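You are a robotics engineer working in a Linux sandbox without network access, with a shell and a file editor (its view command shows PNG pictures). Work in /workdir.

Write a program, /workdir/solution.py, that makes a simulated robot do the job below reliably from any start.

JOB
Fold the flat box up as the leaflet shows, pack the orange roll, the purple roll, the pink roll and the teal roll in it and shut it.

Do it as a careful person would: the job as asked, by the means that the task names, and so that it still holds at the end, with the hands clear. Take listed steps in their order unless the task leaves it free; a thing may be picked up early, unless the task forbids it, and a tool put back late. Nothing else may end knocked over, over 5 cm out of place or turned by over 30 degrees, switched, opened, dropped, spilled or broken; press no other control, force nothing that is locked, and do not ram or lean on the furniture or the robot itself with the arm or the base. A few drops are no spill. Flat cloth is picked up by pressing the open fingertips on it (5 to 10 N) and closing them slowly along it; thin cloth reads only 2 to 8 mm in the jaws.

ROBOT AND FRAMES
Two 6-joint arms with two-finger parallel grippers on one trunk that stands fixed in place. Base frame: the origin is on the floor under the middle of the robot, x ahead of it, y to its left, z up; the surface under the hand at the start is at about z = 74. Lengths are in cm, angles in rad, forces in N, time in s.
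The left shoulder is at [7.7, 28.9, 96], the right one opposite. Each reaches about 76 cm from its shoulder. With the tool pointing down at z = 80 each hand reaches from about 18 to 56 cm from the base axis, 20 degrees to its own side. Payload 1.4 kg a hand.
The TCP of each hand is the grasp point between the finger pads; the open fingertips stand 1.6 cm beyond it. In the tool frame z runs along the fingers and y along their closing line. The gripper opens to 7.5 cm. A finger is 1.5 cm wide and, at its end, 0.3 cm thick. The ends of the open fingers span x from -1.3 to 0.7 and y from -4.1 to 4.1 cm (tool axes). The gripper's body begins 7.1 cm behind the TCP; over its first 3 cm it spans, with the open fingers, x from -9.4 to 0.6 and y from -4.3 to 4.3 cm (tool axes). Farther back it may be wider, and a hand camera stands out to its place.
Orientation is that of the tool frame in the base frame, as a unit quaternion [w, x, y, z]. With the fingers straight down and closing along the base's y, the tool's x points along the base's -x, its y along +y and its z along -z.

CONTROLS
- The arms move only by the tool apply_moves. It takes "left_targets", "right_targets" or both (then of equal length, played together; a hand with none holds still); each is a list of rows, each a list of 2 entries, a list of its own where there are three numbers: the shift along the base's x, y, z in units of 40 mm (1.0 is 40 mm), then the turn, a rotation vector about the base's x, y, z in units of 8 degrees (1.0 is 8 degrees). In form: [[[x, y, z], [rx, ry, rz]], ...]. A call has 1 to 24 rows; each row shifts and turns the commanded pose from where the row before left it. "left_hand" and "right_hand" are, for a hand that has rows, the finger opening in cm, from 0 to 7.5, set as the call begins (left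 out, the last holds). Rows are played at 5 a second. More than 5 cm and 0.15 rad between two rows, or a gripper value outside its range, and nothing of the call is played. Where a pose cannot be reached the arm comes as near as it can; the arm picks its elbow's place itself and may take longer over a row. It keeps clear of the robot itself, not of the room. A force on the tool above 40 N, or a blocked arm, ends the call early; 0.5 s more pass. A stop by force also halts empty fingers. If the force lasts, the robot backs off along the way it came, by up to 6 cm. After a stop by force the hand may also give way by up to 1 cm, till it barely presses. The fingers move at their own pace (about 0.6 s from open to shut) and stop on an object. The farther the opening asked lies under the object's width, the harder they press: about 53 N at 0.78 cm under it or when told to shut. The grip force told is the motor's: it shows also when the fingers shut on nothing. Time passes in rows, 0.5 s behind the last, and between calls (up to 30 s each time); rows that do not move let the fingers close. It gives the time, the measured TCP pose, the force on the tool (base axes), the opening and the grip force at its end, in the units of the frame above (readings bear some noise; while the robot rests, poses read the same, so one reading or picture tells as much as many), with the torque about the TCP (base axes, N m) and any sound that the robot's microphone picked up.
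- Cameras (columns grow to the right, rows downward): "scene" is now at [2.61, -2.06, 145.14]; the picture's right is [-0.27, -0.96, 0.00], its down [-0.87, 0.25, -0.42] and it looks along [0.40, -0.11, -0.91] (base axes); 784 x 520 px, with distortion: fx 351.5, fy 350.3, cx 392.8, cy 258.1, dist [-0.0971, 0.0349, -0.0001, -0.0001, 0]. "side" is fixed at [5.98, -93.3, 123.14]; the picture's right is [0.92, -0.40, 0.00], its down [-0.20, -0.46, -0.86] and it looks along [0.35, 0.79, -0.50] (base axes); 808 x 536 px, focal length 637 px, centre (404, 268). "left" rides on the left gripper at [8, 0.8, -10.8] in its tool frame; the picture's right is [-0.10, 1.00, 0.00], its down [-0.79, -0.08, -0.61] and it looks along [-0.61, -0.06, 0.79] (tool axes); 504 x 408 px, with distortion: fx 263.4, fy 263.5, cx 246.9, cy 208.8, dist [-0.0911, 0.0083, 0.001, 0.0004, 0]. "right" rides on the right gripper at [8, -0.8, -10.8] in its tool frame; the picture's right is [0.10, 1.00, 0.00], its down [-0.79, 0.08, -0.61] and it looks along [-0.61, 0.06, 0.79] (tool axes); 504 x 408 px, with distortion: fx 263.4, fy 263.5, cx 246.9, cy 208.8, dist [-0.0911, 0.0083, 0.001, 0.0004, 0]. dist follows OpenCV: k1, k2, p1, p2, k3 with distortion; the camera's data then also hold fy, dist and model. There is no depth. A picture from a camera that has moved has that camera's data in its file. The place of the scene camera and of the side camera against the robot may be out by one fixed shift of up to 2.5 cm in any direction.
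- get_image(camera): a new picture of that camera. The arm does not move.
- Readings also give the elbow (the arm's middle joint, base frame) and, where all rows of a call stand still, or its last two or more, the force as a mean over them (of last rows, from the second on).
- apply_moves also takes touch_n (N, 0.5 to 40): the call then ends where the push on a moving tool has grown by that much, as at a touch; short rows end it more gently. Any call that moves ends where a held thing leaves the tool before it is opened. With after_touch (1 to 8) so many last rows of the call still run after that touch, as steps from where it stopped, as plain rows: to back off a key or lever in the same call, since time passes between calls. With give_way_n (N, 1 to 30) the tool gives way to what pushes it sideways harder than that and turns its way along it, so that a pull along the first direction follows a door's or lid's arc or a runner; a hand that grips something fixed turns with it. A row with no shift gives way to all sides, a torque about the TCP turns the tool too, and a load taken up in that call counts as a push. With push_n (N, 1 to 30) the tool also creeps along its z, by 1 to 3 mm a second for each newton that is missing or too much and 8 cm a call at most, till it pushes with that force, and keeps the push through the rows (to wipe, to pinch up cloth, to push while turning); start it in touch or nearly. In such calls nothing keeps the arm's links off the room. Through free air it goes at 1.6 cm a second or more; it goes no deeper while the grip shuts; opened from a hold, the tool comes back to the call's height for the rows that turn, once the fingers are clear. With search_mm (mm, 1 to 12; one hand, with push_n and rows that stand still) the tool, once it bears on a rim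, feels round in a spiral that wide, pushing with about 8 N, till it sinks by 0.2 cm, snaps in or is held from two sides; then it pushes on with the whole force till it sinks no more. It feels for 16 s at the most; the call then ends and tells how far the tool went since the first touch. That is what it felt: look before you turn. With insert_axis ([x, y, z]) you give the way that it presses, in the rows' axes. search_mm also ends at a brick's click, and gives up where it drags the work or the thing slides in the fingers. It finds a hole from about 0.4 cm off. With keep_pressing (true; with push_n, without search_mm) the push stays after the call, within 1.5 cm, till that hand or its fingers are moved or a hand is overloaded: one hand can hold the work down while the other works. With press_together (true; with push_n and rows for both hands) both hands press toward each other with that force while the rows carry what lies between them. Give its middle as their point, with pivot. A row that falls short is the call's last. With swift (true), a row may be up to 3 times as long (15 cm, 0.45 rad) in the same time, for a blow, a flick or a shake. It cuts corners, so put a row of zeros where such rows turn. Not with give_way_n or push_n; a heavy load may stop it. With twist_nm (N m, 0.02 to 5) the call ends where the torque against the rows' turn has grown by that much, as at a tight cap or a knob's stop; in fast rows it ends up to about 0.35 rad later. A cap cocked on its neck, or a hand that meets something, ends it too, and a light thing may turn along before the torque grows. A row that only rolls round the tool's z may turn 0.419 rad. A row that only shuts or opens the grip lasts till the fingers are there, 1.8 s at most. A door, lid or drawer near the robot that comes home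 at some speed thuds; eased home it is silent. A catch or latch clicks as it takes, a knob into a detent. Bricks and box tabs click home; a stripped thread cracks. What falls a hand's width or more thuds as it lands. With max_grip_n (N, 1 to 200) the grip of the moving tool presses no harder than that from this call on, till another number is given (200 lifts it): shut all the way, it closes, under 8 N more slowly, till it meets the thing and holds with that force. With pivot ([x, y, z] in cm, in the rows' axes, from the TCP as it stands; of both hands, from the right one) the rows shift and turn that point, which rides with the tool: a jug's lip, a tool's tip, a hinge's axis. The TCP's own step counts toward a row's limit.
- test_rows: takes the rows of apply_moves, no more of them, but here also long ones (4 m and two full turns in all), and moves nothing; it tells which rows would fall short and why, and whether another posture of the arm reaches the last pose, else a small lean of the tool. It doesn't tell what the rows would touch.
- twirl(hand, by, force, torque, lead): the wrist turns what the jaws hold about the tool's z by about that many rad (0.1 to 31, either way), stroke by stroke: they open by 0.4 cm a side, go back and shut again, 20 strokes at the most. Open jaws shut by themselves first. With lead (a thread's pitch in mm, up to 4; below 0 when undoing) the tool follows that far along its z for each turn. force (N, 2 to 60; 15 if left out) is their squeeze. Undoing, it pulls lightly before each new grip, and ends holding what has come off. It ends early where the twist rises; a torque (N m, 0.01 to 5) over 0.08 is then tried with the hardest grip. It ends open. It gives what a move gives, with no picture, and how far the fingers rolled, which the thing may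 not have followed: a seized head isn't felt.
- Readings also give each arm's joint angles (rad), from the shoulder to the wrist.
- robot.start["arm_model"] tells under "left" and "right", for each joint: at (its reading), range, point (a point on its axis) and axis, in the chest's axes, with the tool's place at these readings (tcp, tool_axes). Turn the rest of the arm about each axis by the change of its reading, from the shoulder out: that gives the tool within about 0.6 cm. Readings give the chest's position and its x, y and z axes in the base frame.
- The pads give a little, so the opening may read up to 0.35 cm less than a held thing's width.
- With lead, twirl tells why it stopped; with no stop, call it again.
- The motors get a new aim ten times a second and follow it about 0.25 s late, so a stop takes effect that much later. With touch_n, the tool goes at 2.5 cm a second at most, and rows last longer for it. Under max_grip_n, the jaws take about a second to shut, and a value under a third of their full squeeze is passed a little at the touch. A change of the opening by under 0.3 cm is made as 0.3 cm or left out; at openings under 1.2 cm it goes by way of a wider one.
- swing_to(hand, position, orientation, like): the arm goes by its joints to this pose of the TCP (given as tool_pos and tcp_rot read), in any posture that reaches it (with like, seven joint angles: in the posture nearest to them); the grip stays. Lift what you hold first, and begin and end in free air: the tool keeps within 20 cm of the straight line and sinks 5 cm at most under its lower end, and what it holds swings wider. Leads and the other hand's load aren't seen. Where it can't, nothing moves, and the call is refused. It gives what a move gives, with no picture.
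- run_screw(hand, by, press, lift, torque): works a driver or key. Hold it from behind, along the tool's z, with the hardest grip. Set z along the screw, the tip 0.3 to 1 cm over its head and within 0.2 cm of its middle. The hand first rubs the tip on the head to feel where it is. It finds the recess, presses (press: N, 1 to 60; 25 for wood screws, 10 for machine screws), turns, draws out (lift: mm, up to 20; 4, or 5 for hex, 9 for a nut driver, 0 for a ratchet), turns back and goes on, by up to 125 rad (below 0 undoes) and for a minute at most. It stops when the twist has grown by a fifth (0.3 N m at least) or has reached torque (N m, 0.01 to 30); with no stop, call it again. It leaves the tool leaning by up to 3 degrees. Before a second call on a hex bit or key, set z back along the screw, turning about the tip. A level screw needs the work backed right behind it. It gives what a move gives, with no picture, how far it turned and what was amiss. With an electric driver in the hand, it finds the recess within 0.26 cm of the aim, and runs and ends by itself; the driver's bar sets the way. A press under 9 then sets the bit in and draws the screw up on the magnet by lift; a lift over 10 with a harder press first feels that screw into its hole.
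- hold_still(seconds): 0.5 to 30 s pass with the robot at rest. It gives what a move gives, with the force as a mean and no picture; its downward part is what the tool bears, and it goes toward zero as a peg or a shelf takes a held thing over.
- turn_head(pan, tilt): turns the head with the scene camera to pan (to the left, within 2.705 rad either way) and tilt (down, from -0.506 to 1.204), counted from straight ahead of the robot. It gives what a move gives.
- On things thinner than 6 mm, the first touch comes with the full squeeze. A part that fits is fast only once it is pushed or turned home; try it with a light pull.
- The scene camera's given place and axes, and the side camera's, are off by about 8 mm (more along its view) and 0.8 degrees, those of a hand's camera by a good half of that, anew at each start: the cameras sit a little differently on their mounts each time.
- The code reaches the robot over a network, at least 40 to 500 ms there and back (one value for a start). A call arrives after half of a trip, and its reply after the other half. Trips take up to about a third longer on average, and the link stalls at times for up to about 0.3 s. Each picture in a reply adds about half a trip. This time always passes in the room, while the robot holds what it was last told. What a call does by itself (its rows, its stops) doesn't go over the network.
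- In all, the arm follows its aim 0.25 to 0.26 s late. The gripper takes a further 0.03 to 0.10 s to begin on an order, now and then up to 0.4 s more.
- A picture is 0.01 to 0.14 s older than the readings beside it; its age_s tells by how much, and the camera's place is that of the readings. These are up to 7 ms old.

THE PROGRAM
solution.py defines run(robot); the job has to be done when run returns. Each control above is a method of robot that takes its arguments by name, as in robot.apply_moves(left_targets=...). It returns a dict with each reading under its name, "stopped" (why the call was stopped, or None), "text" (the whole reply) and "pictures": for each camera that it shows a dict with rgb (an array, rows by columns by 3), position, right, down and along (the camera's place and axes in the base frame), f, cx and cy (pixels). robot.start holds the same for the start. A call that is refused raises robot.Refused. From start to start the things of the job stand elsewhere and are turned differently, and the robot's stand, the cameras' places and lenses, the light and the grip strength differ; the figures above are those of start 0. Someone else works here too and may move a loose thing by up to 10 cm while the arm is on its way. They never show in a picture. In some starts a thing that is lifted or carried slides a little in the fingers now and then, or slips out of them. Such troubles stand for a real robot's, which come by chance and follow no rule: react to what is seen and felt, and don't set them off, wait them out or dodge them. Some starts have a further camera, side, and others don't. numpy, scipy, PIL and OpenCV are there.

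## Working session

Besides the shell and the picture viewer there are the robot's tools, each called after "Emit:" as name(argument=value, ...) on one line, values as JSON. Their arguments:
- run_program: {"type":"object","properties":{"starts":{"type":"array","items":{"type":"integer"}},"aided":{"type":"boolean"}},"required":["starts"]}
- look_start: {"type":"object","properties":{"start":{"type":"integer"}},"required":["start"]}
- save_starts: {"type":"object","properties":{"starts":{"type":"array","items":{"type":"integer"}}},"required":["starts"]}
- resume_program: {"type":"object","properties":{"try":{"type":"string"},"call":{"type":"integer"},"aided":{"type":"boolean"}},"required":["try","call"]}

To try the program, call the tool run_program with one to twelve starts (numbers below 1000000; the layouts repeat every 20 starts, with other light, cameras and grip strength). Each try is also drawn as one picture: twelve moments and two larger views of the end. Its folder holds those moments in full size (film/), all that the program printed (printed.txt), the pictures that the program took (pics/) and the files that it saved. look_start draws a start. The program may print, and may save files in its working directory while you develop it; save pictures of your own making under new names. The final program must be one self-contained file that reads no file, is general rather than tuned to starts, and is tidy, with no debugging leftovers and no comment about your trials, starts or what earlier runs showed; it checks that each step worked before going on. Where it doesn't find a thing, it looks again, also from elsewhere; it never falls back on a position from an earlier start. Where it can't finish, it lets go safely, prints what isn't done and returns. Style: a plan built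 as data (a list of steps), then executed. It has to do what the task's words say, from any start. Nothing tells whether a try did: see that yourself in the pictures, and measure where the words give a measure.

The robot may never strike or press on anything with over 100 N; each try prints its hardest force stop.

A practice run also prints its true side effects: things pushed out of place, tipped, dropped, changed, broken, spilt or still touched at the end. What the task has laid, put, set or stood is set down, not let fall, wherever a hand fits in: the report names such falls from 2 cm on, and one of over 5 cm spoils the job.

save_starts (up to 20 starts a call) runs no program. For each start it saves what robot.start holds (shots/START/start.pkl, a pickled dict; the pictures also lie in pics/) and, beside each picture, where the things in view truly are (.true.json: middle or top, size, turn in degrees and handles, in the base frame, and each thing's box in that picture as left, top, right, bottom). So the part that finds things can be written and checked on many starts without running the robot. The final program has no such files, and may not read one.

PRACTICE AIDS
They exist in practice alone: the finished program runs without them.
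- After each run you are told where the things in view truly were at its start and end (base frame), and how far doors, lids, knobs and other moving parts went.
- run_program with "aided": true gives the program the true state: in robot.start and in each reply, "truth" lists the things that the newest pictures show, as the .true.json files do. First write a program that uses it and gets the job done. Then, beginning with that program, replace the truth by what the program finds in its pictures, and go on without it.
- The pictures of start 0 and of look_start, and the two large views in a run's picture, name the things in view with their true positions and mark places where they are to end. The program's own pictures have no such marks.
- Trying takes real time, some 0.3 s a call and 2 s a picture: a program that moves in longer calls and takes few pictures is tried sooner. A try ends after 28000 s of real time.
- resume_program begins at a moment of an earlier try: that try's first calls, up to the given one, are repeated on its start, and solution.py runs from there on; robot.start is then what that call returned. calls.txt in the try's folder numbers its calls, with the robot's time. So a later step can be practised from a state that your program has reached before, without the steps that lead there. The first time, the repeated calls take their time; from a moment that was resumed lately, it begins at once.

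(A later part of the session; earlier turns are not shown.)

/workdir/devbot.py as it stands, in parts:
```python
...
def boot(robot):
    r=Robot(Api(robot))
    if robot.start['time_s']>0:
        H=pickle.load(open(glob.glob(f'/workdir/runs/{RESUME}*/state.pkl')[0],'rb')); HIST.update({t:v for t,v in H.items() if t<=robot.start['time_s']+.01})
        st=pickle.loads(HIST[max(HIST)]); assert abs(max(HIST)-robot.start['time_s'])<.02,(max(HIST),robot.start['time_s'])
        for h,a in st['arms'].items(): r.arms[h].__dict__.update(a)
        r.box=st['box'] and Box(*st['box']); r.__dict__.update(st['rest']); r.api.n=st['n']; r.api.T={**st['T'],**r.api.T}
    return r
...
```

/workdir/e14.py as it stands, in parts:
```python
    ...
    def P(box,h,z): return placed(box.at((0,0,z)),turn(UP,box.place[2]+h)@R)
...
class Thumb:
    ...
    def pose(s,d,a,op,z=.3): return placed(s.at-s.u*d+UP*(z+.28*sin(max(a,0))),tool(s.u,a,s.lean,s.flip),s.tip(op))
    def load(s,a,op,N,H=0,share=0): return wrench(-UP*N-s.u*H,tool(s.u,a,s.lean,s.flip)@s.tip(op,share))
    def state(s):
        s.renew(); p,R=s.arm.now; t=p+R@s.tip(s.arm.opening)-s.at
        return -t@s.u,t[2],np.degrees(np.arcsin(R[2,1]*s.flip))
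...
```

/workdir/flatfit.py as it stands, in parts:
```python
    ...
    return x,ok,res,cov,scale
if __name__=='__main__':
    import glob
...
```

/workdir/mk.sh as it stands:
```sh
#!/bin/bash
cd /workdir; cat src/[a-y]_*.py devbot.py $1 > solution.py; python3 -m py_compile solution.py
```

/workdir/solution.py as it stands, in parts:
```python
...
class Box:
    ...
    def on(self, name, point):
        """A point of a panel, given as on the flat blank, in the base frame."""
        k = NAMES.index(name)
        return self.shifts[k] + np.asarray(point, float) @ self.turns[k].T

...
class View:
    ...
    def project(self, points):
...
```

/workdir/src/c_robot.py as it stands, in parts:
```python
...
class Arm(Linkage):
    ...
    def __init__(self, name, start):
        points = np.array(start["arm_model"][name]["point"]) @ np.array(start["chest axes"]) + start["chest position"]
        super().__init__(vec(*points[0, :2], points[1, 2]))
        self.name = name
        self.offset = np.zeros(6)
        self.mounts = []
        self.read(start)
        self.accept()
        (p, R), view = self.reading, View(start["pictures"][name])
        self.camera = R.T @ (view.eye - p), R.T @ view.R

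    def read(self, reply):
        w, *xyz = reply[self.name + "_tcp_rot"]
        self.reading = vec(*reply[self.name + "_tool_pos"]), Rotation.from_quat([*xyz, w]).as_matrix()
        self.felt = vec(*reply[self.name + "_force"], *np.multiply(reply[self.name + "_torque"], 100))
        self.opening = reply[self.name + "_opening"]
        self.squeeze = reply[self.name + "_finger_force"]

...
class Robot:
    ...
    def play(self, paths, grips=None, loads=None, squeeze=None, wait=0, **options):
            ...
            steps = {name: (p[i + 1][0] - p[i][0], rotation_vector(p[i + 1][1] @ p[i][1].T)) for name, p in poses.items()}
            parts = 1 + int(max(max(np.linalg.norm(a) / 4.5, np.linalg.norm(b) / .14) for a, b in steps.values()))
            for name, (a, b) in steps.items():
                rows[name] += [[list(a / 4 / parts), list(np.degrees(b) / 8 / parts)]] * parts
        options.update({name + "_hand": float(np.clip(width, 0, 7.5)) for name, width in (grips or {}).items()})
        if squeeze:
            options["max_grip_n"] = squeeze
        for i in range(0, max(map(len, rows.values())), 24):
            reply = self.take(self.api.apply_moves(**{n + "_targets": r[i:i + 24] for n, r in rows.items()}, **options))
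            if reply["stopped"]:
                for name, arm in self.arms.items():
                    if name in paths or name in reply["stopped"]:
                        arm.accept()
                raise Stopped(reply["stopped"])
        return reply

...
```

Emit:
run_program(starts=[18], aided=true)

```text
start 18: the program crashed; ended at 6 s after 3 calls; force stops 0; side effects: none; picture: runs/026_start18/film.png
truly, at the start (base frame, cm): flat box middle [39.5, -10.4, 74.1], turned 173.0 degrees; orange roll middle [35.6, 22.7, 75.5], turned -141.0 degrees; flat box inside top [39.4, -10.5, 74.3], turned 173.0 degrees; purple roll middle [35.4, 14.1, 75.5], turned -106.0 degrees; pink roll middle [44.2, 22.6, 75.5], turned -71.0 degrees; teal roll middle [44.0, 14.0, 75.5], turned -36.0 degrees; flat box right side middle [29.4, -9.2, 74.1], turned to 0.0 degrees (shut 90.0, open 0.0); flat box right front ear middle [30.7, 1.5, 74.1], turned to 0.0 degrees (shut 90.0, open 0.0); label roll tray middle [39.8, 18.4, 74.6], turned -91.0 degrees; flat box right back ear middle [28.2, -19.7, 74.1], turned to 0.0 degrees (shut 90.0, open 0.0); flat box front wall middle [40.7, 0.2, 74.1], turned to -0.0 degrees (shut 90.0, open 0.0); flat box wall top middle [40.9, 2.5, 74.1], turned to 0.0 degrees (shut 90.0, open 0.0); flat box back wall middle [38.2, -20.9, 74.1], turned to -0.0 degrees (shut 90.0, open 0.0); flat box inner wall middle [41.2, 4.7, 74.1], turned to 0.0 degrees (shut 90.0, open 0.0); flat box right lid wing middle [27.9, -30.2, 74.1], turned to 0.0 degrees (shut 90.0, open 0.0); flat box left side middle [49.5, -11.5, 74.1], turned to 0.0 degrees (shut 90.0, open 0.0)
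truly, at the end (base frame, cm): flat box middle [39.5, -10.4, 74.1], turned 173.0 degrees; orange roll middle [35.6, 22.7, 75.5], turned -141.0 degrees; flat box inside top [39.4, -10.5, 74.3], turned 173.0 degrees; purple roll middle [35.4, 14.1, 75.5], turned -106.0 degrees; pink roll middle [44.2, 22.6, 75.5], turned -71.0 degrees; teal roll middle [44.0, 14.0, 75.5], turned -36.0 degrees; flat box right side middle [29.4, -9.2, 74.1], turned to 0.0 degrees (shut 90.0, open 0.0); flat box left side middle [49.5, -11.5, 74.1], turned to 0.0 degrees (shut 90.0, open 0.0); flat box front wall middle [40.7, 0.2, 74.1], turned to -0.0 degrees (shut 90.0, open 0.0); flat box back wall middle [38.2, -20.9, 74.1], turned to -0.0 degrees (shut 90.0, open 0.0); flat box wall top middle [40.9, 2.5, 74.1], turned to 0.0 degrees (shut 90.0, open 0.0); flat box right front ear middle [30.7, 1.5, 74.1], turned to 0.0 degrees (shut 90.0, open 0.0); flat box left front ear middle [50.7, -0.9, 74.1], turned to 0.0 degrees (shut 90.0, open 0.0); flat box right back ear middle [28.2, -19.7, 74.1], turned to 0.0 degrees (shut 90.0, open 0.0); flat box inner wall middle [41.2, 4.7, 74.1], turned to 0.0 degrees (shut 90.0, open 0.0); flat box left back ear middle [48.3, -22.0, 74.1], turned to 0.0 degrees (shut 90.0, open 0.0)
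truly, parts that move: flat box right side turns from 90 (shut) to 0 (open) degrees: 0 at the start, 0 to 0 on the way, 0 at the end; flat box right front ear turns from 90 (shut) to 0 (open) degrees: 0 at the start, 0 to 0 on the way, 0 at the end; flat box right back ear turns from 90 (shut) to 0 (open) degrees: 0 at the start, 0 to 0 on the way, 0 at the end; flat box front wall turns from 90 (shut) to 0 (open) degrees: -0 at the start, -0 to -0 on the way, -0 at the end; flat box wall top turns from 90 (shut) to 0 (open) degrees: 0 at the start, 0 to 0 on the way, 0 at the end; flat box back wall turns from 90 (shut) to 0 (open) degrees: -0 at the start, -0 to -0 on the way, -0 at the end; flat box inner wall turns from 90 (shut) to 0 (open) degrees: 0 at the start, 0 to 0 on the way, 0 at the end; flat box right lid wing turns from 90 (shut) to 0 (open) degrees: 0 at the start, 0 to 0 on the way, 0 at the end
Traceback (most recent call last):
  File "solution.py", line 834, in run
    calibrate(r,R,[((0,0,12),0,0,0),((0,-4,8),90,15,0),((-2,-8,8),-60,-20,0),((0,-18,9),0,15,-20),((-4,4,7),60,0,15)])
    ~~~~~~~~~^^^^^^^^^^^^^^^^^^^^^^^^^^^^^^^^^^^^^^^^^^^^^^^^^^^^^^^^^^^^^^^^^^^^^^^^^^^^^^^^^^^^^^^^^^^^^^^^^^^^^^^^^
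  File "solution.py", line 777, in calibrate
    r.travel(arm,ok[0],WIDE); v=r.look(arm,slid=.01); snap(r,v)
                                ~~~~~~^^^^^^^^^^^^^^
  File "solution.py", line 669, in look
    box, change, spread, _, _ = fit_box(view, self.box, prior, (), (30, 20) * rough + (14, 9, 5, 3),
                                                                   ~~~~~~~~~^~~~~~~
TypeError: can't multiply sequence by non-int of type 'numpy.bool'
```

```bash
cd /workdir; sed -i 's/(30, 20) \* rough + (14, 9, 5, 3),/(30, 20, 14, 9, 5, 3)[0 if rough else 2:],/' src/c_robot.py
sed -i 's/^    r=Robot(Api(robot))$/    r=Robot(Api(robot)); globals()["CUR"]=r/' devbot.py
cat > mock.py <<'E'
"""Dry run without physics: renders the box that the program believes in. usage: mock.py start | mock.py run call"""
import sys,pickle,json,glob,os,copy,numpy as np,cv2
from scipy.spatial.transform import Rotation as Rt
G={'__name__':'sol'}; exec(compile(open('/workdir/solution.py').read(),'solution.py','exec'),G)
class Mock:
    Refused=Exception
    def __init__(s,i):
        s.start=st=pickle.load(open(f'/workdir/shots/{i}/start.pkl','rb')); T={}
        for f in glob.glob(f'/workdir/shots/{i}/pics/*.true.json'):
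            for t in json.load(open(f))['things']: T[t['name']]=t
        st['truth']=list(T.values()); s.o={k:copy.deepcopy(v) for k,v in st.items() if k not in('pictures','truth','arm_model')}; s.o['text']=''
        s.P={h:(np.array(st[h+'_tool_pos']),Rt.from_quat(np.roll(st[h+'_tcp_rot'],-1)).as_matrix()) for h in('left','right')}
    def reply(s):
        r=G.get('CUR')
        for h,a in r.arms.items():
            p,R=a.pose(a.aim); s.P[h]=p,R; s.o[h+'_tool_pos']=list(p); s.o[h+'_tcp_rot']=list(np.roll(Rt.from_matrix(R).as_quat(),1)); s.o[h+'_force']=[0,0,0]; s.o[h+'_torque']=[0,0,0]
        s.o['time_s']+=1; s.o['stopped']=None; return dict(s.o)
    def apply_moves(s,**k):
        for h in s.P:
            if h+'_hand' in k: assert h+'_targets' in k; s.o[h+'_opening']=k[h+'_hand']
            assert len(k.get(h+'_targets',[]))<=24 and np.isfinite(np.array(k.get(h+'_targets',[0]))).all()
        return s.reply()
    def hold_still(s,**k): return s.reply()
    def get_image(s,camera):
        r=G['CUR']; pic=dict(s.start['pictures'][camera])
        if camera in s.P:
            a=r.arms[camera]; p,R=a.pose(a.aim); C=R@a.camera[1]; pic.update(position=p+R@a.camera[0],right=C[:,0],down=C[:,1],along=C[:,2])
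            if len(a.mounts)<5: a.mounts=[np.zeros(3)]*5
        v=G['View'](pic); W,H=v.size
        if camera in s.P: p,R=a.pose(a.aim+a.offset); v.eye,v.R=p+R@(a.camera[0]+np.median(a.mounts,0)),R@a.camera[1]
        im=np.full((H*2,W*2,3),120,'u1'); b=r.box; Q=[]
        for n,pn in G['PANELS'].items():
            o=np.array(pn[3]); o=np.concatenate([np.linspace(x,y,8)[:-1] for x,y in zip(o,np.roll(o,-1,0))]); F=[b.on(n,np.c_[o,o[:,0]*0+z]) for z in(.15,-.15)]
            F.sort(key=lambda f:-np.linalg.norm(f.mean(0)-v.eye)); Q.append((n!='base',abs(b.angles.get(n,0))>5,-np.linalg.norm(F[0].mean(0)-v.eye),F))
        px=lambda P:np.int32(v.project(P)*2+1)
        for q in sorted(Q,key=lambda q:q[:3]):
            cv2.fillPoly(im,[px(q[3][0])],(50,45,40) if q[1] else (170,135,95)); cv2.fillPoly(im,[px(q[3][1])],(170,135,95))
            if not q[0]:
                for sl in G['SLOTS']: cv2.fillPoly(im,[px(b.on('base',np.c_[sl,[.15]*4]))],(60,60,60))
        pic['rgb']=cv2.resize(im,(int(W),int(H)),interpolation=cv2.INTER_AREA); return dict(pictures={camera:pic},text='',time_s=s.o['time_s'])
os.makedirs('/tmp/mock',exist_ok=True); os.chdir('/tmp/mock'); G['MOCK']=True
m=Mock(int(sys.argv[1]))
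if len(sys.argv)>2:
    H=pickle.load(open(glob.glob(f'/workdir/runs/{G["RESUME"]}*/state.pkl')[0],'rb')); t=[t for t,v in H.items() if pickle.loads(v)['n']==int(sys.argv[2])][0]
    m.start['time_s']=m.o['time_s']=t; m.start['truth']=[]
G['run'](m)
E
./mk.sh e14.py; time python3 mock.py 18 2>&1 | tail -8 | cut -c1-200
```

```text
== g1: call 34
36 hover 0 1: dp[-0.  0.  0.] dr[ 0. -0. -0.] F[0. 0. 0.] o7.40 g0 | near side=0*/10 B[ 39.5 -10.4]-7/[ 34.8 -17.2  -2.3] fk d2.90 z5.53 a0.0
40 press d2.97: dp[-0. -0.  0.] dr[ 0.  0. -0.] F[0. 0. 0.] o7.40 g0 | near side=0*/10 B[ 39.5 -10.4]-7/[ 34.8 -17.2  -2.3] fk d2.97 z0.30 a-3.5 cam d3.03 z0.17 a-4.1 105/113
41 closed exp 6.81: dp[-0. -0.  0.] dr[ 0. -0. -0.] F[0. 0. 0.] o2.50 g0 | near side=0*/10 B[ 39.5 -10.4]-7/[ 34.8 -17.2  -2.3] fk d0.81 z0.17 a-3.5
43 roll 10 exp th35.5 op6.49: dp[-0.  0.  0.] dr[ 0.  0. -0.] F[0. 0. 0.] o2.50 g0 | near side=0*/10 B[ 39.5 -10.4]-7/[ 34.8 -17.2  -2.3] fk d1.00 z0.70 a10.0 cam d1.16 z0.59 a9.4 75/77
45 roll 18 exp th50.5 op6.13: dp[-0. -0. -0.] dr[ 0.  0. -0.] F[0. 0. 0.] o2.50 g0 | near side=0*/10 B[ 39.5 -10.4]-7/[ 34.8 -17.2  -2.3] fk d1.24 z0.95 a18.0 cam d1.44 z0.84 a17.5 69/78
47 roll 26 exp th66.0 op5.64: dp[-0.  0.  0.] dr[ 0.  0. -0.] F[0. 0. 0.] o2.50 g0 | near side=0*/10 B[ 39.5 -10.4]-7/[ 34.8 -17.2  -2.3] fk d1.55 z1.11 a26.0 cam d1.79 z0.81 a25.4 62/80
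== g2: call 49
real	0m3.607s
user	0m5.950s
sys	0m0.207s
```

Emit:
run_program(starts=[18], aided=true)

```text
start 18: the program crashed; ended at 67 s after 35 calls; force stops 0; side effects: none; picture: runs/027_start18/film.png
truly, at the start (base frame, cm): flat box middle [39.5, -10.4, 74.1], turned 173.0 degrees; orange roll middle [35.6, 22.7, 75.5], turned -141.0 degrees; flat box inside top [39.4, -10.5, 74.3], turned 173.0 degrees; purple roll middle [35.4, 14.1, 75.5], turned -106.0 degrees; pink roll middle [44.2, 22.6, 75.5], turned -71.0 degrees; teal roll middle [44.0, 14.0, 75.5], turned -36.0 degrees; flat box right side middle [29.4, -9.2, 74.1], turned to 0.0 degrees (shut 90.0, open 0.0); flat box right front ear middle [30.7, 1.5, 74.1], turned to 0.0 degrees (shut 90.0, open 0.0); label roll tray middle [39.8, 18.4, 74.6], turned -91.0 degrees; flat box right back ear middle [28.2, -19.7, 74.1], turned to 0.0 degrees (shut 90.0, open 0.0); flat box front wall middle [40.7, 0.2, 74.1], turned to -0.0 degrees (shut 90.0, open 0.0); flat box wall top middle [40.9, 2.5, 74.1], turned to 0.0 degrees (shut 90.0, open 0.0); flat box back wall middle [38.2, -20.9, 74.1], turned to -0.0 degrees (shut 90.0, open 0.0); flat box inner wall middle [41.2, 4.7, 74.1], turned to 0.0 degrees (shut 90.0, open 0.0); flat box right lid wing middle [27.9, -30.2, 74.1], turned to 0.0 degrees (shut 90.0, open 0.0); flat box left side middle [49.5, -11.5, 74.1], turned to 0.0 degrees (shut 90.0, open 0.0)
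truly, at the end (base frame, cm): flat box middle [36.0, -14.1, 74.2], turned 175.0 degrees; orange roll middle [35.6, 22.7, 75.5], turned -141.0 degrees; flat box inside top [36.0, -14.2, 74.3], turned 175.0 degrees; purple roll middle [35.4, 14.1, 75.5], turned -106.0 degrees; pink roll middle [44.2, 22.6, 75.5], turned -71.0 degrees; teal roll middle [44.0, 14.0, 75.5], turned -36.0 degrees; flat box right side middle [26.0, -13.2, 74.5], turned to 9.7 degrees (shut 90.0, open 0.0); flat box right front ear middle [26.9, -2.5, 74.5], turned to 0.0 degrees (shut 90.0, open 0.0); flat box right back ear middle [25.1, -23.7, 74.5], turned to 0.0 degrees (shut 90.0, open 0.0); flat box front wall middle [36.9, -3.5, 74.2], turned to 0.1 degrees (shut 90.0, open 0.0); flat box back wall middle [35.1, -24.7, 74.1], turned to -0.0 degrees (shut 90.0, open 0.0); flat box wall top middle [37.1, -1.2, 74.2], turned to -0.0 degrees (shut 90.0, open 0.0); flat box inner wall middle [37.3, 1.1, 74.2], turned to -0.0 degrees (shut 90.0, open 0.0); flat box left side middle [46.1, -14.9, 74.2], turned to 0.1 degrees (shut 90.0, open 0.0); flat box right lid wing middle [25.1, -34.2, 74.2], turned to 0.0 degrees (shut 90.0, open 0.0); flat box left front ear middle [47.0, -4.2, 74.2], turned to 0.1 degrees (shut 90.0, open 0.0)
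truly, parts that move: flat box right side turns from 90 (shut) to 0 (open) degrees: 0 at the start, 0 to 19.4 on the way, 9.7 at the end; flat box right front ear turns from 90 (shut) to 0 (open) degrees: 0 at the start, 0 to 0 on the way, 0 at the end; flat box right back ear turns from 90 (shut) to 0 (open) degrees: 0 at the start, 0 to 0 on the way, 0 at the end; flat box front wall turns from 90 (shut) to 0 (open) degrees: -0 at the start, -0 to 0.1 on the way, 0.1 at the end; flat box wall top turns from 90 (shut) to 0 (open) degrees: 0 at the start, 0 to 0 on the way, -0 at the end; flat box back wall turns from 90 (shut) to 0 (open) degrees: -0 at the start, -0 to -0 on the way, -0 at the end; flat box inner wall turns from 90 (shut) to 0 (open) degrees: 0 at the start, 0 to 0 on the way, -0 at the end; flat box right lid wing turns from 90 (shut) to 0 (open) degrees: 0 at the start, 0 to 0 on the way, 0 at the end
-0.1  0. ] dr[-0. -0. -0.] F[3. 0. 0.] o7.52 g0 |  B[ 39.5 -10.4]-7/[ 40.9 -10.4  -6.4] [ 0.5 -0.6  0.5 -3.2 -0.4 -0. ]
12 cal: dp[-0.6 -0.2  0. ] dr[-1.  1.  0.] F[-5. -3.  0.] o7.52 g0 |  B[ 39.5 -10.4]-7/[ 40.5 -10.7  -4.9] [-0.1 -1.4  1.6 -4.4 -0.7 -1.9]
14 down: dp[-0.6 -0.5  0.5] dr[-1.  1. -0.] F[-1. -3. 10.] o7.48 g0 |  B[ 39.5 -10.4]-7/[ 40.5 -10.7  -4.9] 
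15 dragged: dp[0.4 0.4 0.3] dr[ 1. -1. -0.] F[5. 4. 6.] o7.48 g0 |  B[ 34.1 -14.4]-3/[ 40.5 -10.7  -4.9] 
18 seen: dp[-0.2  0.1 -0.1] dr[0. 0. 0.] F[-0. -0. -2.] o7.52 g0 |  B[ 34.1 -14.4]-3/[ 35.2 -14.9  -1.1] 
== dragged: call 18
20 hover 0 1: dp[-0.2  0.3 -0.2] dr[ 1.  0. -0.] F[ 2.  3. -1.] o7.52 g0 | near side=0/9 B[ 34.1 -14.4]-3/[ 35.4 -13.4  -0.3] fk d2.35 z5.27 a1.0
24 press d2.96: dp[-0.2 -0.2  0.6] dr[-0.  0. -0.] F[ 4. -0. 23.] o7.44 g0 | near side=0/9 B[ 34.1 -14.4]-3/[ 35.4 -13.4  -0.3] fk d2.78 z0.86 a-3.3 cam d2.65 z0.61 a-2.9 108/127
25 closed exp 6.82: dp[-0.5 -0.3  0.4] dr[-1.  1. -0.] F[-4.  1. 22.] o5.92 g6 | near side=0/9 B[ 34.  -14.3]-3/[ 35.4 -13.4  -0.3] fk d1.97 z0.63 a-2.2
27 roll 10 exp th34.0 op6.52: dp[-1.3 -0.7  0.3] dr[-2.  2. -0.] F[-8. -1. 18.] o5.56 g12 | near side=19/9 B[ 34.  -14.3]-3/[ 35.4 -13.4  -0.3] fk d1.17 z0.64 a11.7 cam d1.91 z0.49 a10.8 72/85
29 roll 18 exp th49.0 op6.17: dp[-0.5 -0.6 -0.1] dr[-1.  1. -0.] F[-5. -2. 15.] o3.44 g0 | near side=10/9 B[ 34.2 -14.3]-3/[ 35.4 -13.4  -0.3] fk d0.96 z0.71 a19.2 cam d1.40 z0.42 a18.4 78/83
31 roll 26 exp th64.0 op5.71: dp[-0.8 -0.7 -0.3] dr[-2.  1. -0.] F[-7. -4. 16.] o2.32 g0 | near side=10/9 B[ 34.2 -14.2]-3/[ 35.4 -13.4  -0.3] fk d0.58 z0.92 a26.9 cam d1.39 z0.45 a25.2 67/68
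== g1: call 33
Traceback (most recent call last):
  File "solution.py", line 837, in run
    ratchet(r,R,'near side',3.92,0,(10,18,26)); save(r,'g2')
    ~~~~~~~^^^^^^^^^^^^^^^^^^^^^^^^^^^^^^^^^^^
  File "solution.py", line 816, in ratchet
    r.travel(arm,t.pose(d,0,WIDE,5.5),WIDE); snap(r,r.look(arm,{name:(max(0,th-15),th+15)})); t.renew(); t.say(f'hover {t.lean} {t.flip}')
                                                    ~~~~~~^^^^^^^^^^^^^^^^^^^^^^^^^^^^^^^^^
  File "solution.py", line 678, in look
    raise Failed("the box is not seen where it should be")
<run_path>.Failed: the box is not seen where it should be
```

```bash
cd /workdir; cat $(ls -d runs/*|tail -1)/printed.txt | cut -c1-220 | head -20
```

```text
3 cal: dp[-0.2 -0.3 -0.2] dr[-1.  1.  0.] F[-3. -1. -1.] o7.52 g0 |  B[ 39.5 -10.4]-7/[ 40.  -10.5  -6.7] [ 0.4 -1.4  1.4 -3.7 -0.5  0.2]
5 cal: dp[-0.5 -0.1  0.1] dr[-0.  1. -0.] F[-4. -1. -0.] o7.52 g0 |  B[ 39.5 -10.4]-7/[ 40.4 -10.4  -6.5] [ 0.6 -1.6  1.8 -5.2 -1.1  0.3]
8 cal: dp[-0.1 -0.  -0.4] dr[-0.  0.  0.] F[ 3.  2. -1.] o7.52 g0 |  B[ 39.5 -10.4]-7/[ 40.4 -10.7  -5. ] [ 0.4 -1.2  1.6 -4.1 -1.2 -1.7]
10 cal: dp[ 0.1 -0.1  0. ] dr[-0. -0. -0.] F[3. 0. 0.] o7.52 g0 |  B[ 39.5 -10.4]-7/[ 40.9 -10.4  -6.4] [ 0.5 -0.6  0.5 -3.2 -0.4 -0. ]
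12 cal: dp[-0.6 -0.2  0. ] dr[-1.  1.  0.] F[-5. -3.  0.] o7.52 g0 |  B[ 39.5 -10.4]-7/[ 40.5 -10.7  -4.9] [-0.1 -1.4  1.6 -4.4 -0.7 -1.9]
14 down: dp[-0.6 -0.5  0.5] dr[-1.  1. -0.] F[-1. -3. 10.] o7.48 g0 |  B[ 39.5 -10.4]-7/[ 40.5 -10.7  -4.9] 
15 dragged: dp[0.4 0.4 0.3] dr[ 1. -1. -0.] F[5. 4. 6.] o7.48 g0 |  B[ 34.1 -14.4]-3/[ 40.5 -10.7  -4.9] 
18 seen: dp[-0.2  0.1 -0.1] dr[0. 0. 0.] F[-0. -0. -2.] o7.52 g0 |  B[ 34.1 -14.4]-3/[ 35.2 -14.9  -1.1] 
== dragged: call 18
20 hover 0 1: dp[-0.2  0.3 -0.2] dr[ 1.  0. -0.] F[ 2.  3. -1.] o7.52 g0 | near side=0/9 B[ 34.1 -14.4]-3/[ 35.4 -13.4  -0.3] fk d2.35 z5.27 a1.0
24 press d2.96: dp[-0.2 -0.2  0.6] dr[-0.  0. -0.] F[ 4. -0. 23.] o7.44 g0 | near side=0/9 B[ 34.1 -14.4]-3/[ 35.4 -13.4  -0.3] fk d2.78 z0.86 a-3.3 cam d2.65 z0.61 a-2.9 108/127
25 closed exp 6.82: dp[-0.5 -0.3  0.4] dr[-1.  1. -0.] F[-4.  1. 22.] o5.92 g6 | near side=0/9 B[ 34.  -14.3]-3/[ 35.4 -13.4  -0.3] fk d1.97 z0.63 a-2.2
27 roll 10 exp th34.0 op6.52: dp[-1.3 -0.7  0.3] dr[-2.  2. -0.] F[-8. -1. 18.] o5.56 g12 | near side=19/9 B[ 34.  -14.3]-3/[ 35.4 -13.4  -0.3] fk d1.17 z0.64 a11.7 cam d1.91 z0.49 a10.8 72/85
29 roll 18 exp th49.0 op6.17: dp[-0.5 -0.6 -0.1] dr[-1.  1. -0.] F[-5. -2. 15.] o3.44 g0 | near side=10/9 B[ 34.2 -14.3]-3/[ 35.4 -13.4  -0.3] fk d0.96 z0.71 a19.2 cam d1.40 z0.42 a18.4 78/83
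31 roll 26 exp th64.0 op5.71: dp[-0.8 -0.7 -0.3] dr[-2.  1. -0.] F[-7. -4. 16.] o2.32 g0 | near side=10/9 B[ 34.2 -14.2]-3/[ 35.4 -13.4  -0.3] fk d0.58 z0.92 a26.9 cam d1.39 z0.45 a25.2 67/68
== g1: call 33
Traceback (most recent call last):
```

```bash
cd /workdir; ls; wc -l src/*.py devbot.py e14.py mock.py; cat src/a_geom.py
```

```text
__pycache__
a1.py
a2.py
a3.py
cam.py
devbot.py
dv.py
e1.py
e10.py
e11.py
e12.py
e13.py
e14.py
e2.py
e3.py
e4.py
e5.py
e6.py
e7.py
e8.py
e9.py
flatfit.py
lib0.py
lib1.py
lib2.py
lib3.py
lib4.py
mk.sh
mock.py
mont.py
pics
runs
shots
solution.py
src
start0
t1.py
t2.py
t3.py
t4.py
t5.py
t6.py
t7.py
v
  270 src/a_geom.py
  166 src/b_vision.py
  249 src/c_robot.py
   36 src/d_fold.py
   51 devbot.py
   65 e14.py
   46 mock.py
  883 total
import cv2
import numpy as np
from scipy.spatial.transform import Rotation

# ---------------------------------------------------------------- geometry
# Lengths are in cm. Hinge angles and leans are in degrees, joint angles in radians.

TABLE = 74.0
X, Y, UP = np.eye(3)
HANDS = ("left", "right")


class Failed(Exception):
    """A step did not work."""


def vec(*values):
    return np.array(values, float)


def unit(v):
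    return v / (np.linalg.norm(v, axis=-1, keepdims=True) + 1e-12)


def sin(degrees):
    return np.sin(np.radians(degrees))


def cos(degrees):
    return np.cos(np.radians(degrees))


def turn(axis, degrees):
    return cv2.Rodrigues(np.asarray(axis, float) * np.radians(degrees))[0]


def rotation_vector(R):
    return Rotation.from_matrix(R).as_rotvec()


def about(k, radians):
    """Rotations about base axis k, for an array of angles."""
    i, j = (k + 1) % 3, (k + 2) % 3
    R = np.zeros(np.shape(radians) + (3, 3))
    R[..., k, k] = 1
    R[..., i, i] = R[..., j, j] = np.cos(radians)
    R[..., j, i] = np.sin(radians)
    R[..., i, j] = -R[..., j, i]
    return R


def between(a, b, t):
    """The pose a share t of the way from pose a to pose b."""
    return a[0] + (b[0] - a[0]) * t, cv2.Rodrigues(rotation_vector(b[1] @ a[1].T) * t)[0] @ a[1]


# ---------------------------------------------------------------- the arms' shape

SHOULDER, UPPER_ARM, FOREARM, WRIST = vec(2, 0, 0), vec(0, 0, 26.4), vec(24.5, 0, 6), vec(7.4, 0, 0)
WRIST_TO_TCP = vec(4.4, 0, 16.63)
TOOL_AT_ZERO = np.array([[0, 0, 1.0], [0, 1, 0], [-1, 0, 0]])
LOWEST = vec(-2.58, -1.536, -1.536, -1.536, -1.536, -2.059)
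HIGHEST = vec(2.58, 2.059, 1.483, 1.536, 1.536, 2.059)
TIP = 1.6
WIDE = 7.4

# Balls (x, y, z, radius; tool axes) that cover a finger, counted from its pad, and the rest of the hand.
FINGER_BALLS = np.array([(x, y, z, r) for xs, y, z, r in (
    ((0,), .2, 1.0, .8), ((-.3, -1.6), .3, -.3, 1.0), ((-.4, -2.1, -3.5), .5, -2.0, 1.25),
    ((-.6, -3, -5.2), .9, -3.9, 1.5), ((-.7, -3.2, -5.7, -8), 1.2, -5.9, 1.7)) for x in xs])
HAND_BALLS = np.array([(x, y, -8.3, 2.4) for x in (-1.4, -4.4, -7.4) for y in (-2.4, 2.4)]
                      + [(-4.4, 0, z, 3.3) for z in (-10.5, -13.5, -16.5)]
                      + [(1, 0, -11, 1.2), (3.5, 0, -11, 1.2), (6, 0, -11, 1.2), (8.8, 0, -11.8, 2.2)])


class Linkage:
    """Kinematics of one arm. Joints are counted from the pose with the upper arm up and the hand ahead."""

    def __init__(self, base):
        self.base = base

    def frames(self, q):
        """Joint places, joint axes and the tool's pose."""
        yaw = about(2, q[..., 0])
        upper, fore, pitch = (yaw @ about(1, q[..., 1:n].sum(-1)) for n in (2, 3, 4))
        R = pitch @ about(2, q[..., 4]) @ about(0, q[..., 5]) @ TOOL_AT_ZERO
        shoulder = self.base + yaw @ SHOULDER
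        elbow = shoulder + upper @ UPPER_ARM
        bend = elbow + fore @ FOREARM
        wrist = bend + pitch @ WRIST
        places = np.stack([self.base + 0 * wrist, shoulder, elbow, bend, wrist, wrist], -2)
        axes = np.stack([yaw[..., 2], yaw[..., 1], yaw[..., 1], yaw[..., 1], pitch[..., 2], R[..., 2]], -2)
        return places, axes, wrist + R @ WRIST_TO_TCP, R

    def pose(self, q):
        return self.frames(q)[2:]

    def jacobian(self, q, point=None):
        places, axes, p, _ = self.frames(q)
        return np.vstack([np.cross(axes, (p if point is None else point) - places).T, axes.T])

    def joints(self, p, R):
        """The joints for a pose; NaN beyond the arm's length."""
        w = p - R @ WRIST_TO_TCP - self.base
        yaw = np.arctan2(w[..., 1], w[..., 0])
        M = about(2, -yaw) @ R @ TOOL_AT_ZERO.T
        pitch = np.arctan2(-M[..., 2, 0], M[..., 0, 0])
        out = np.hypot(w[..., 0], w[..., 1]) - SHOULDER[0] - WRIST[0] * np.cos(pitch)
        up = w[..., 2] + WRIST[0] * np.sin(pitch)
        a, b = UPPER_ARM[2], np.linalg.norm(FOREARM)
        c = (out ** 2 + up ** 2 - a * a - b * b) / (2 * a * b)
        bend = np.arccos(np.where(np.abs(c) < 1, c, np.nan))
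        shoulder = np.arctan2(out, up) - np.arctan2(b * np.sin(bend), a + b * np.cos(bend))
        elbow = bend - np.arctan2(FOREARM[0], FOREARM[2])
        return np.stack([yaw, shoulder, elbow, pitch - shoulder - elbow,
                         np.arcsin(np.clip(M[..., 1, 0], -1, 1)), np.arctan2(-M[..., 1, 2], M[..., 1, 1])], -1)

    def balls(self, q, opening):
        """Centres and radii of balls that cover the arm: the fingers first, the camera last."""
        places, axes, p, R = self.frames(q)
        shoulder, elbow, bend, wrist = (places[..., k, :] for k in (1, 2, 3, 4))
        crook = elbow + about(2, q[..., 0]) @ about(1, q[..., 1] + q[..., 2]) @ vec(3, 0, 5.5)
        links = [shoulder + (elbow - shoulder) * t for t in (.3, .55, .8, 1)]
        links += [crook + (bend - crook) * t for t in (0, .25, .5, .75, 1)] + [wrist + 4.5 * axes[..., 4, :]]
        finger = FINGER_BALLS + [0, opening / 2, 0, 0]
        hand = np.vstack([finger, finger * [1, -1, 1, 1], HAND_BALLS])
        on_hand = p[..., None, :] + hand[:, :3] @ np.swapaxes(R, -1, -2)
        n = 2 * len(finger)
        centres = np.concatenate([on_hand[..., :n, :], np.stack(links, -2), on_hand[..., n:, :]], -2)
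        return centres, np.r_[hand[:n, 3], np.full(len(links), 4.2), hand[n:, 3]]


# ---------------------------------------------------------------- the box's shape
# Box axes: the origin is in the middle of the base, on the table; y points to the front wall,
# x to the side that is called far.

HALF = 0.15


def mirrored(outline):
    return [(-x, y) for x, y in outline[::-1]]


SIDE = [(8.15, -8.3), (12.07, -8.3), (12.07, 8.3), (8.15, 8.3)]
FRONT_EAR = [(8.38, 8.3), (11.9, 8.3), (11.9, 11.45), (10.95, 13.3), (8.38, 13.3)]
BACK_EAR = [(8.38, -12.9), (10.95, -12.9), (11.9, -11.1), (11.9, -8.3), (8.38, -8.3)]
WING = [(7.7, -28.25), (10.8, -27.05), (10.8, -16.5), (10.3, -15.4), (9.4, -14.3), (8.5, -13.6), (7.7, -13.25)]
SLOTS = [[(x, 7.85), (x + 3.6, 7.85), (x + 3.6, 8.2), (x, 8.2)] for x in (-6.3, 2.7)]

# Each panel on the flat blank: its parent, the middle of its crease, the way it points from there,
# its outline (counter-clockwise) and which sides of that outline are cut edges.
PANELS = {
    "base": (None, None, None, [(-8.15, -8.66), (8.15, -8.66), (8.15, 8.67), (-8.15, 8.67)], ()),
    "far side": ("base", (8.15, 0), X, SIDE, (1,)),
    "near side": ("base", (-8.15, 0), -X, mirrored(SIDE), (1,)),
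    "far front ear": ("far side", (10.15, 8.3), Y, FRONT_EAR, (1, 2, 3, 4)),
    "near front ear": ("near side", (-10.15, 8.3), Y, mirrored(FRONT_EAR), (0, 1, 2, 4)),
    "far back ear": ("far side", (10.15, -8.3), -Y, BACK_EAR, (0, 1, 2, 4)),
    "near back ear": ("near side", (-10.15, -8.3), -Y, mirrored(BACK_EAR), (1, 2, 3, 4)),
    "front wall": ("base", (0, 8.67), Y, [(-8.2, 8.67), (8.2, 8.67), (8.2, 12.56), (-8.2, 12.56)], (1, 3)),
    "wall top": ("front wall", (0, 12.56), Y, [(-7.85, 12.56), (7.85, 12.56), (7.85, 13.24), (-7.85, 13.24)], (1, 3)),
    "inner wall": ("wall top", (0, 13.24), Y, [(-7.85, 13.24), (7.85, 13.24), (7.55, 16.95), (-7.55, 16.95)], (1, 2, 3)),
    "back wall": ("base", (0, -8.66), -Y, [(-8.15, -12.58), (8.15, -12.58), (8.15, -8.66), (-8.15, -8.66)], (1, 3)),
    "lid": ("back wall", (0, -12.58), -Y, [(-7.7, -28.85), (7.7, -28.85), (7.7, -12.58), (-7.7, -12.58)], ()),
    "far wing": ("lid", (7.7, -21.5), X, WING, (0, 1, 2, 3, 4, 5)),
    "near wing": ("lid", (-7.7, -21.5), -X, mirrored(WING), (0, 1, 2, 3, 4, 5)),
    "flap": ("lid", (0, -28.85), -Y, [(-6.05, -31.95), (6.05, -31.95), (7.2, -28.85), (-7.2, -28.85)], (0, 1, 3)),
}
NAMES = list(PANELS)


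def family(name):
    """A panel and all that hang on it."""
    return [name] + [n for child in NAMES if PANELS[child][0] == name for n in family(child)]


def panel_planes():
    """Each panel as the planes (normal, offset) round it, its two faces first, and which of them are cut."""
    planes, cut = np.zeros((len(NAMES), 9, 4)), np.zeros((len(NAMES), 9), bool)
    planes[:] = (0, 0, 1, HALF)
    planes[:, 1] = (0, 0, -1, HALF)
    for k, name in enumerate(NAMES):
        outline = np.array(PANELS[name][3])
        along = unit(np.roll(outline, -1, 0) - outline)
        normal = np.c_[along[:, 1], -along[:, 0]]
        planes[k, 2:2 + len(outline)] = np.c_[normal, np.zeros(len(outline)), (normal * outline).sum(1)]
        cut[k, [2 + i for i in PANELS[name][4]]] = True
    return planes, cut


def edge_points(step=0.4):
    """Points on both rims of all edges but the tabs', with their tangents and their panels' numbers."""
    edges = [(k, PANELS[n][3], i) for k, n in enumerate(NAMES) for i in range(len(PANELS[n][3]))]
    edges += [(0, slot[::-1], i) for slot in SLOTS for i in (0, 2)]
    points, tangents, owners = [], [], []
    for k, outline, i in edges:
        a, b = vec(*outline[i], 0), vec(*outline[(i + 1) % len(outline)], 0)
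        length = np.linalg.norm(b - a)
        count = max(1, int((length - .4) / step))
        for t in (np.arange(count) + .5) / count * (length - .4) + .2:
            point = a + unit(b - a) * t
            for z in () if point[1] > 16.9 and 2.6 < abs(point[0]) < 6.4 else (HALF, -HALF):
                points.append(point + UP * z)
                tangents.append(unit(b - a))
                owners.append(k)
    return np.array(points), np.array(tangents), np.array(owners)


PLANES, CUT = panel_planes()
EDGE_POINTS, EDGE_TANGENTS, EDGE_OWNERS = edge_points()


class Box:
    """Where the box lies (x, y, heading) and how far each crease is folded."""

    def __init__(self, place, angles=None):
        self.place = np.array(place, float)
        self.angles = dict(angles or {name: 0.0 for name in NAMES[1:]})
        self.R = turn(UP, self.place[2])
        self.origin = vec(*self.place[:2], TABLE)
        frames = {"base": (self.R, self.origin + UP * HALF)}
        for name in NAMES[1:]:
            parent, crease, way = PANELS[name][:3]
            R, shift = frames[parent]
            Q, crease = turn(np.cross(way, UP), self.angles[name]), vec(*crease, 0)
            frames[name] = R @ Q, shift + R @ (crease - Q @ crease)
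        self.turns, self.shifts = (np.array([frames[n][i] for n in NAMES]) for i in (0, 1))

    def folded(self, changes):
        return Box(self.place, {**self.angles, **changes})

    def at(self, point):
        """A point in box axes, in the base frame."""
        return self.origin + np.asarray(point, float) @ self.R.T

    def on(self, name, point):
        """A point of a panel, given as on the flat blank, in the base frame."""
        k = NAMES.index(name)
        return self.shifts[k] + np.asarray(point, float) @ self.turns[k].T

    def crease(self, name):
        """The middle and the axis of a panel's crease."""
        _, middle, way = PANELS[name][:3]
        return self.on(name, vec(*middle, 0)), self.turns[NAMES.index(name)] @ np.cross(way, UP)

    def planes(self):
        normals = PLANES[..., :3] @ self.turns.transpose(0, 2, 1)
        return normals, PLANES[..., 3] + (normals * self.shifts[:, None]).sum(-1)

    def distance(self, points):
        """About how far points are from the card."""
        normals, offsets = self.planes()
        out = (points @ normals.reshape(-1, 3).T).reshape(points.shape[:-1] + offsets.shape) - offsets
        return np.hypot(np.maximum(out[..., :2].max(-1), 0), np.maximum(out[..., 2:].max(-1), 0)).min(-1)

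    def cast(self, eye, rays):
        """What rays meet (0 nothing, 1 a cut edge, 2 a face of the card) and how far away."""
        normals, offsets = self.planes()
        slope = (rays @ normals.reshape(-1, 3).T).reshape((-1,) + offsets.shape) + 1e-12
        t = (offsets - normals @ eye) / slope
        entry = np.where(slope < 0, t, -np.inf)
        depth = entry.max(-1)
        depth[(depth > np.where(slope > 0, t, np.inf).min(-1)) | (depth < 0)] = np.inf
        rows, first = np.arange(len(rays)), depth.argmin(1)
        depth, plane = depth[rows, first], entry[rows, first].argmax(1)
        kind = np.where(np.isinf(depth), 0, np.where(CUT[first, plane], 1, 2))
        spot = (eye + rays * np.where(kind > 0, depth, 0)[:, None] - self.origin) @ self.R
        for slot in SLOTS:
            kind[(first == 0) & ((spot[:, :2] > slot[0]) & (spot[:, :2] < slot[2])).all(1)] = 1
        return kind, depth
```

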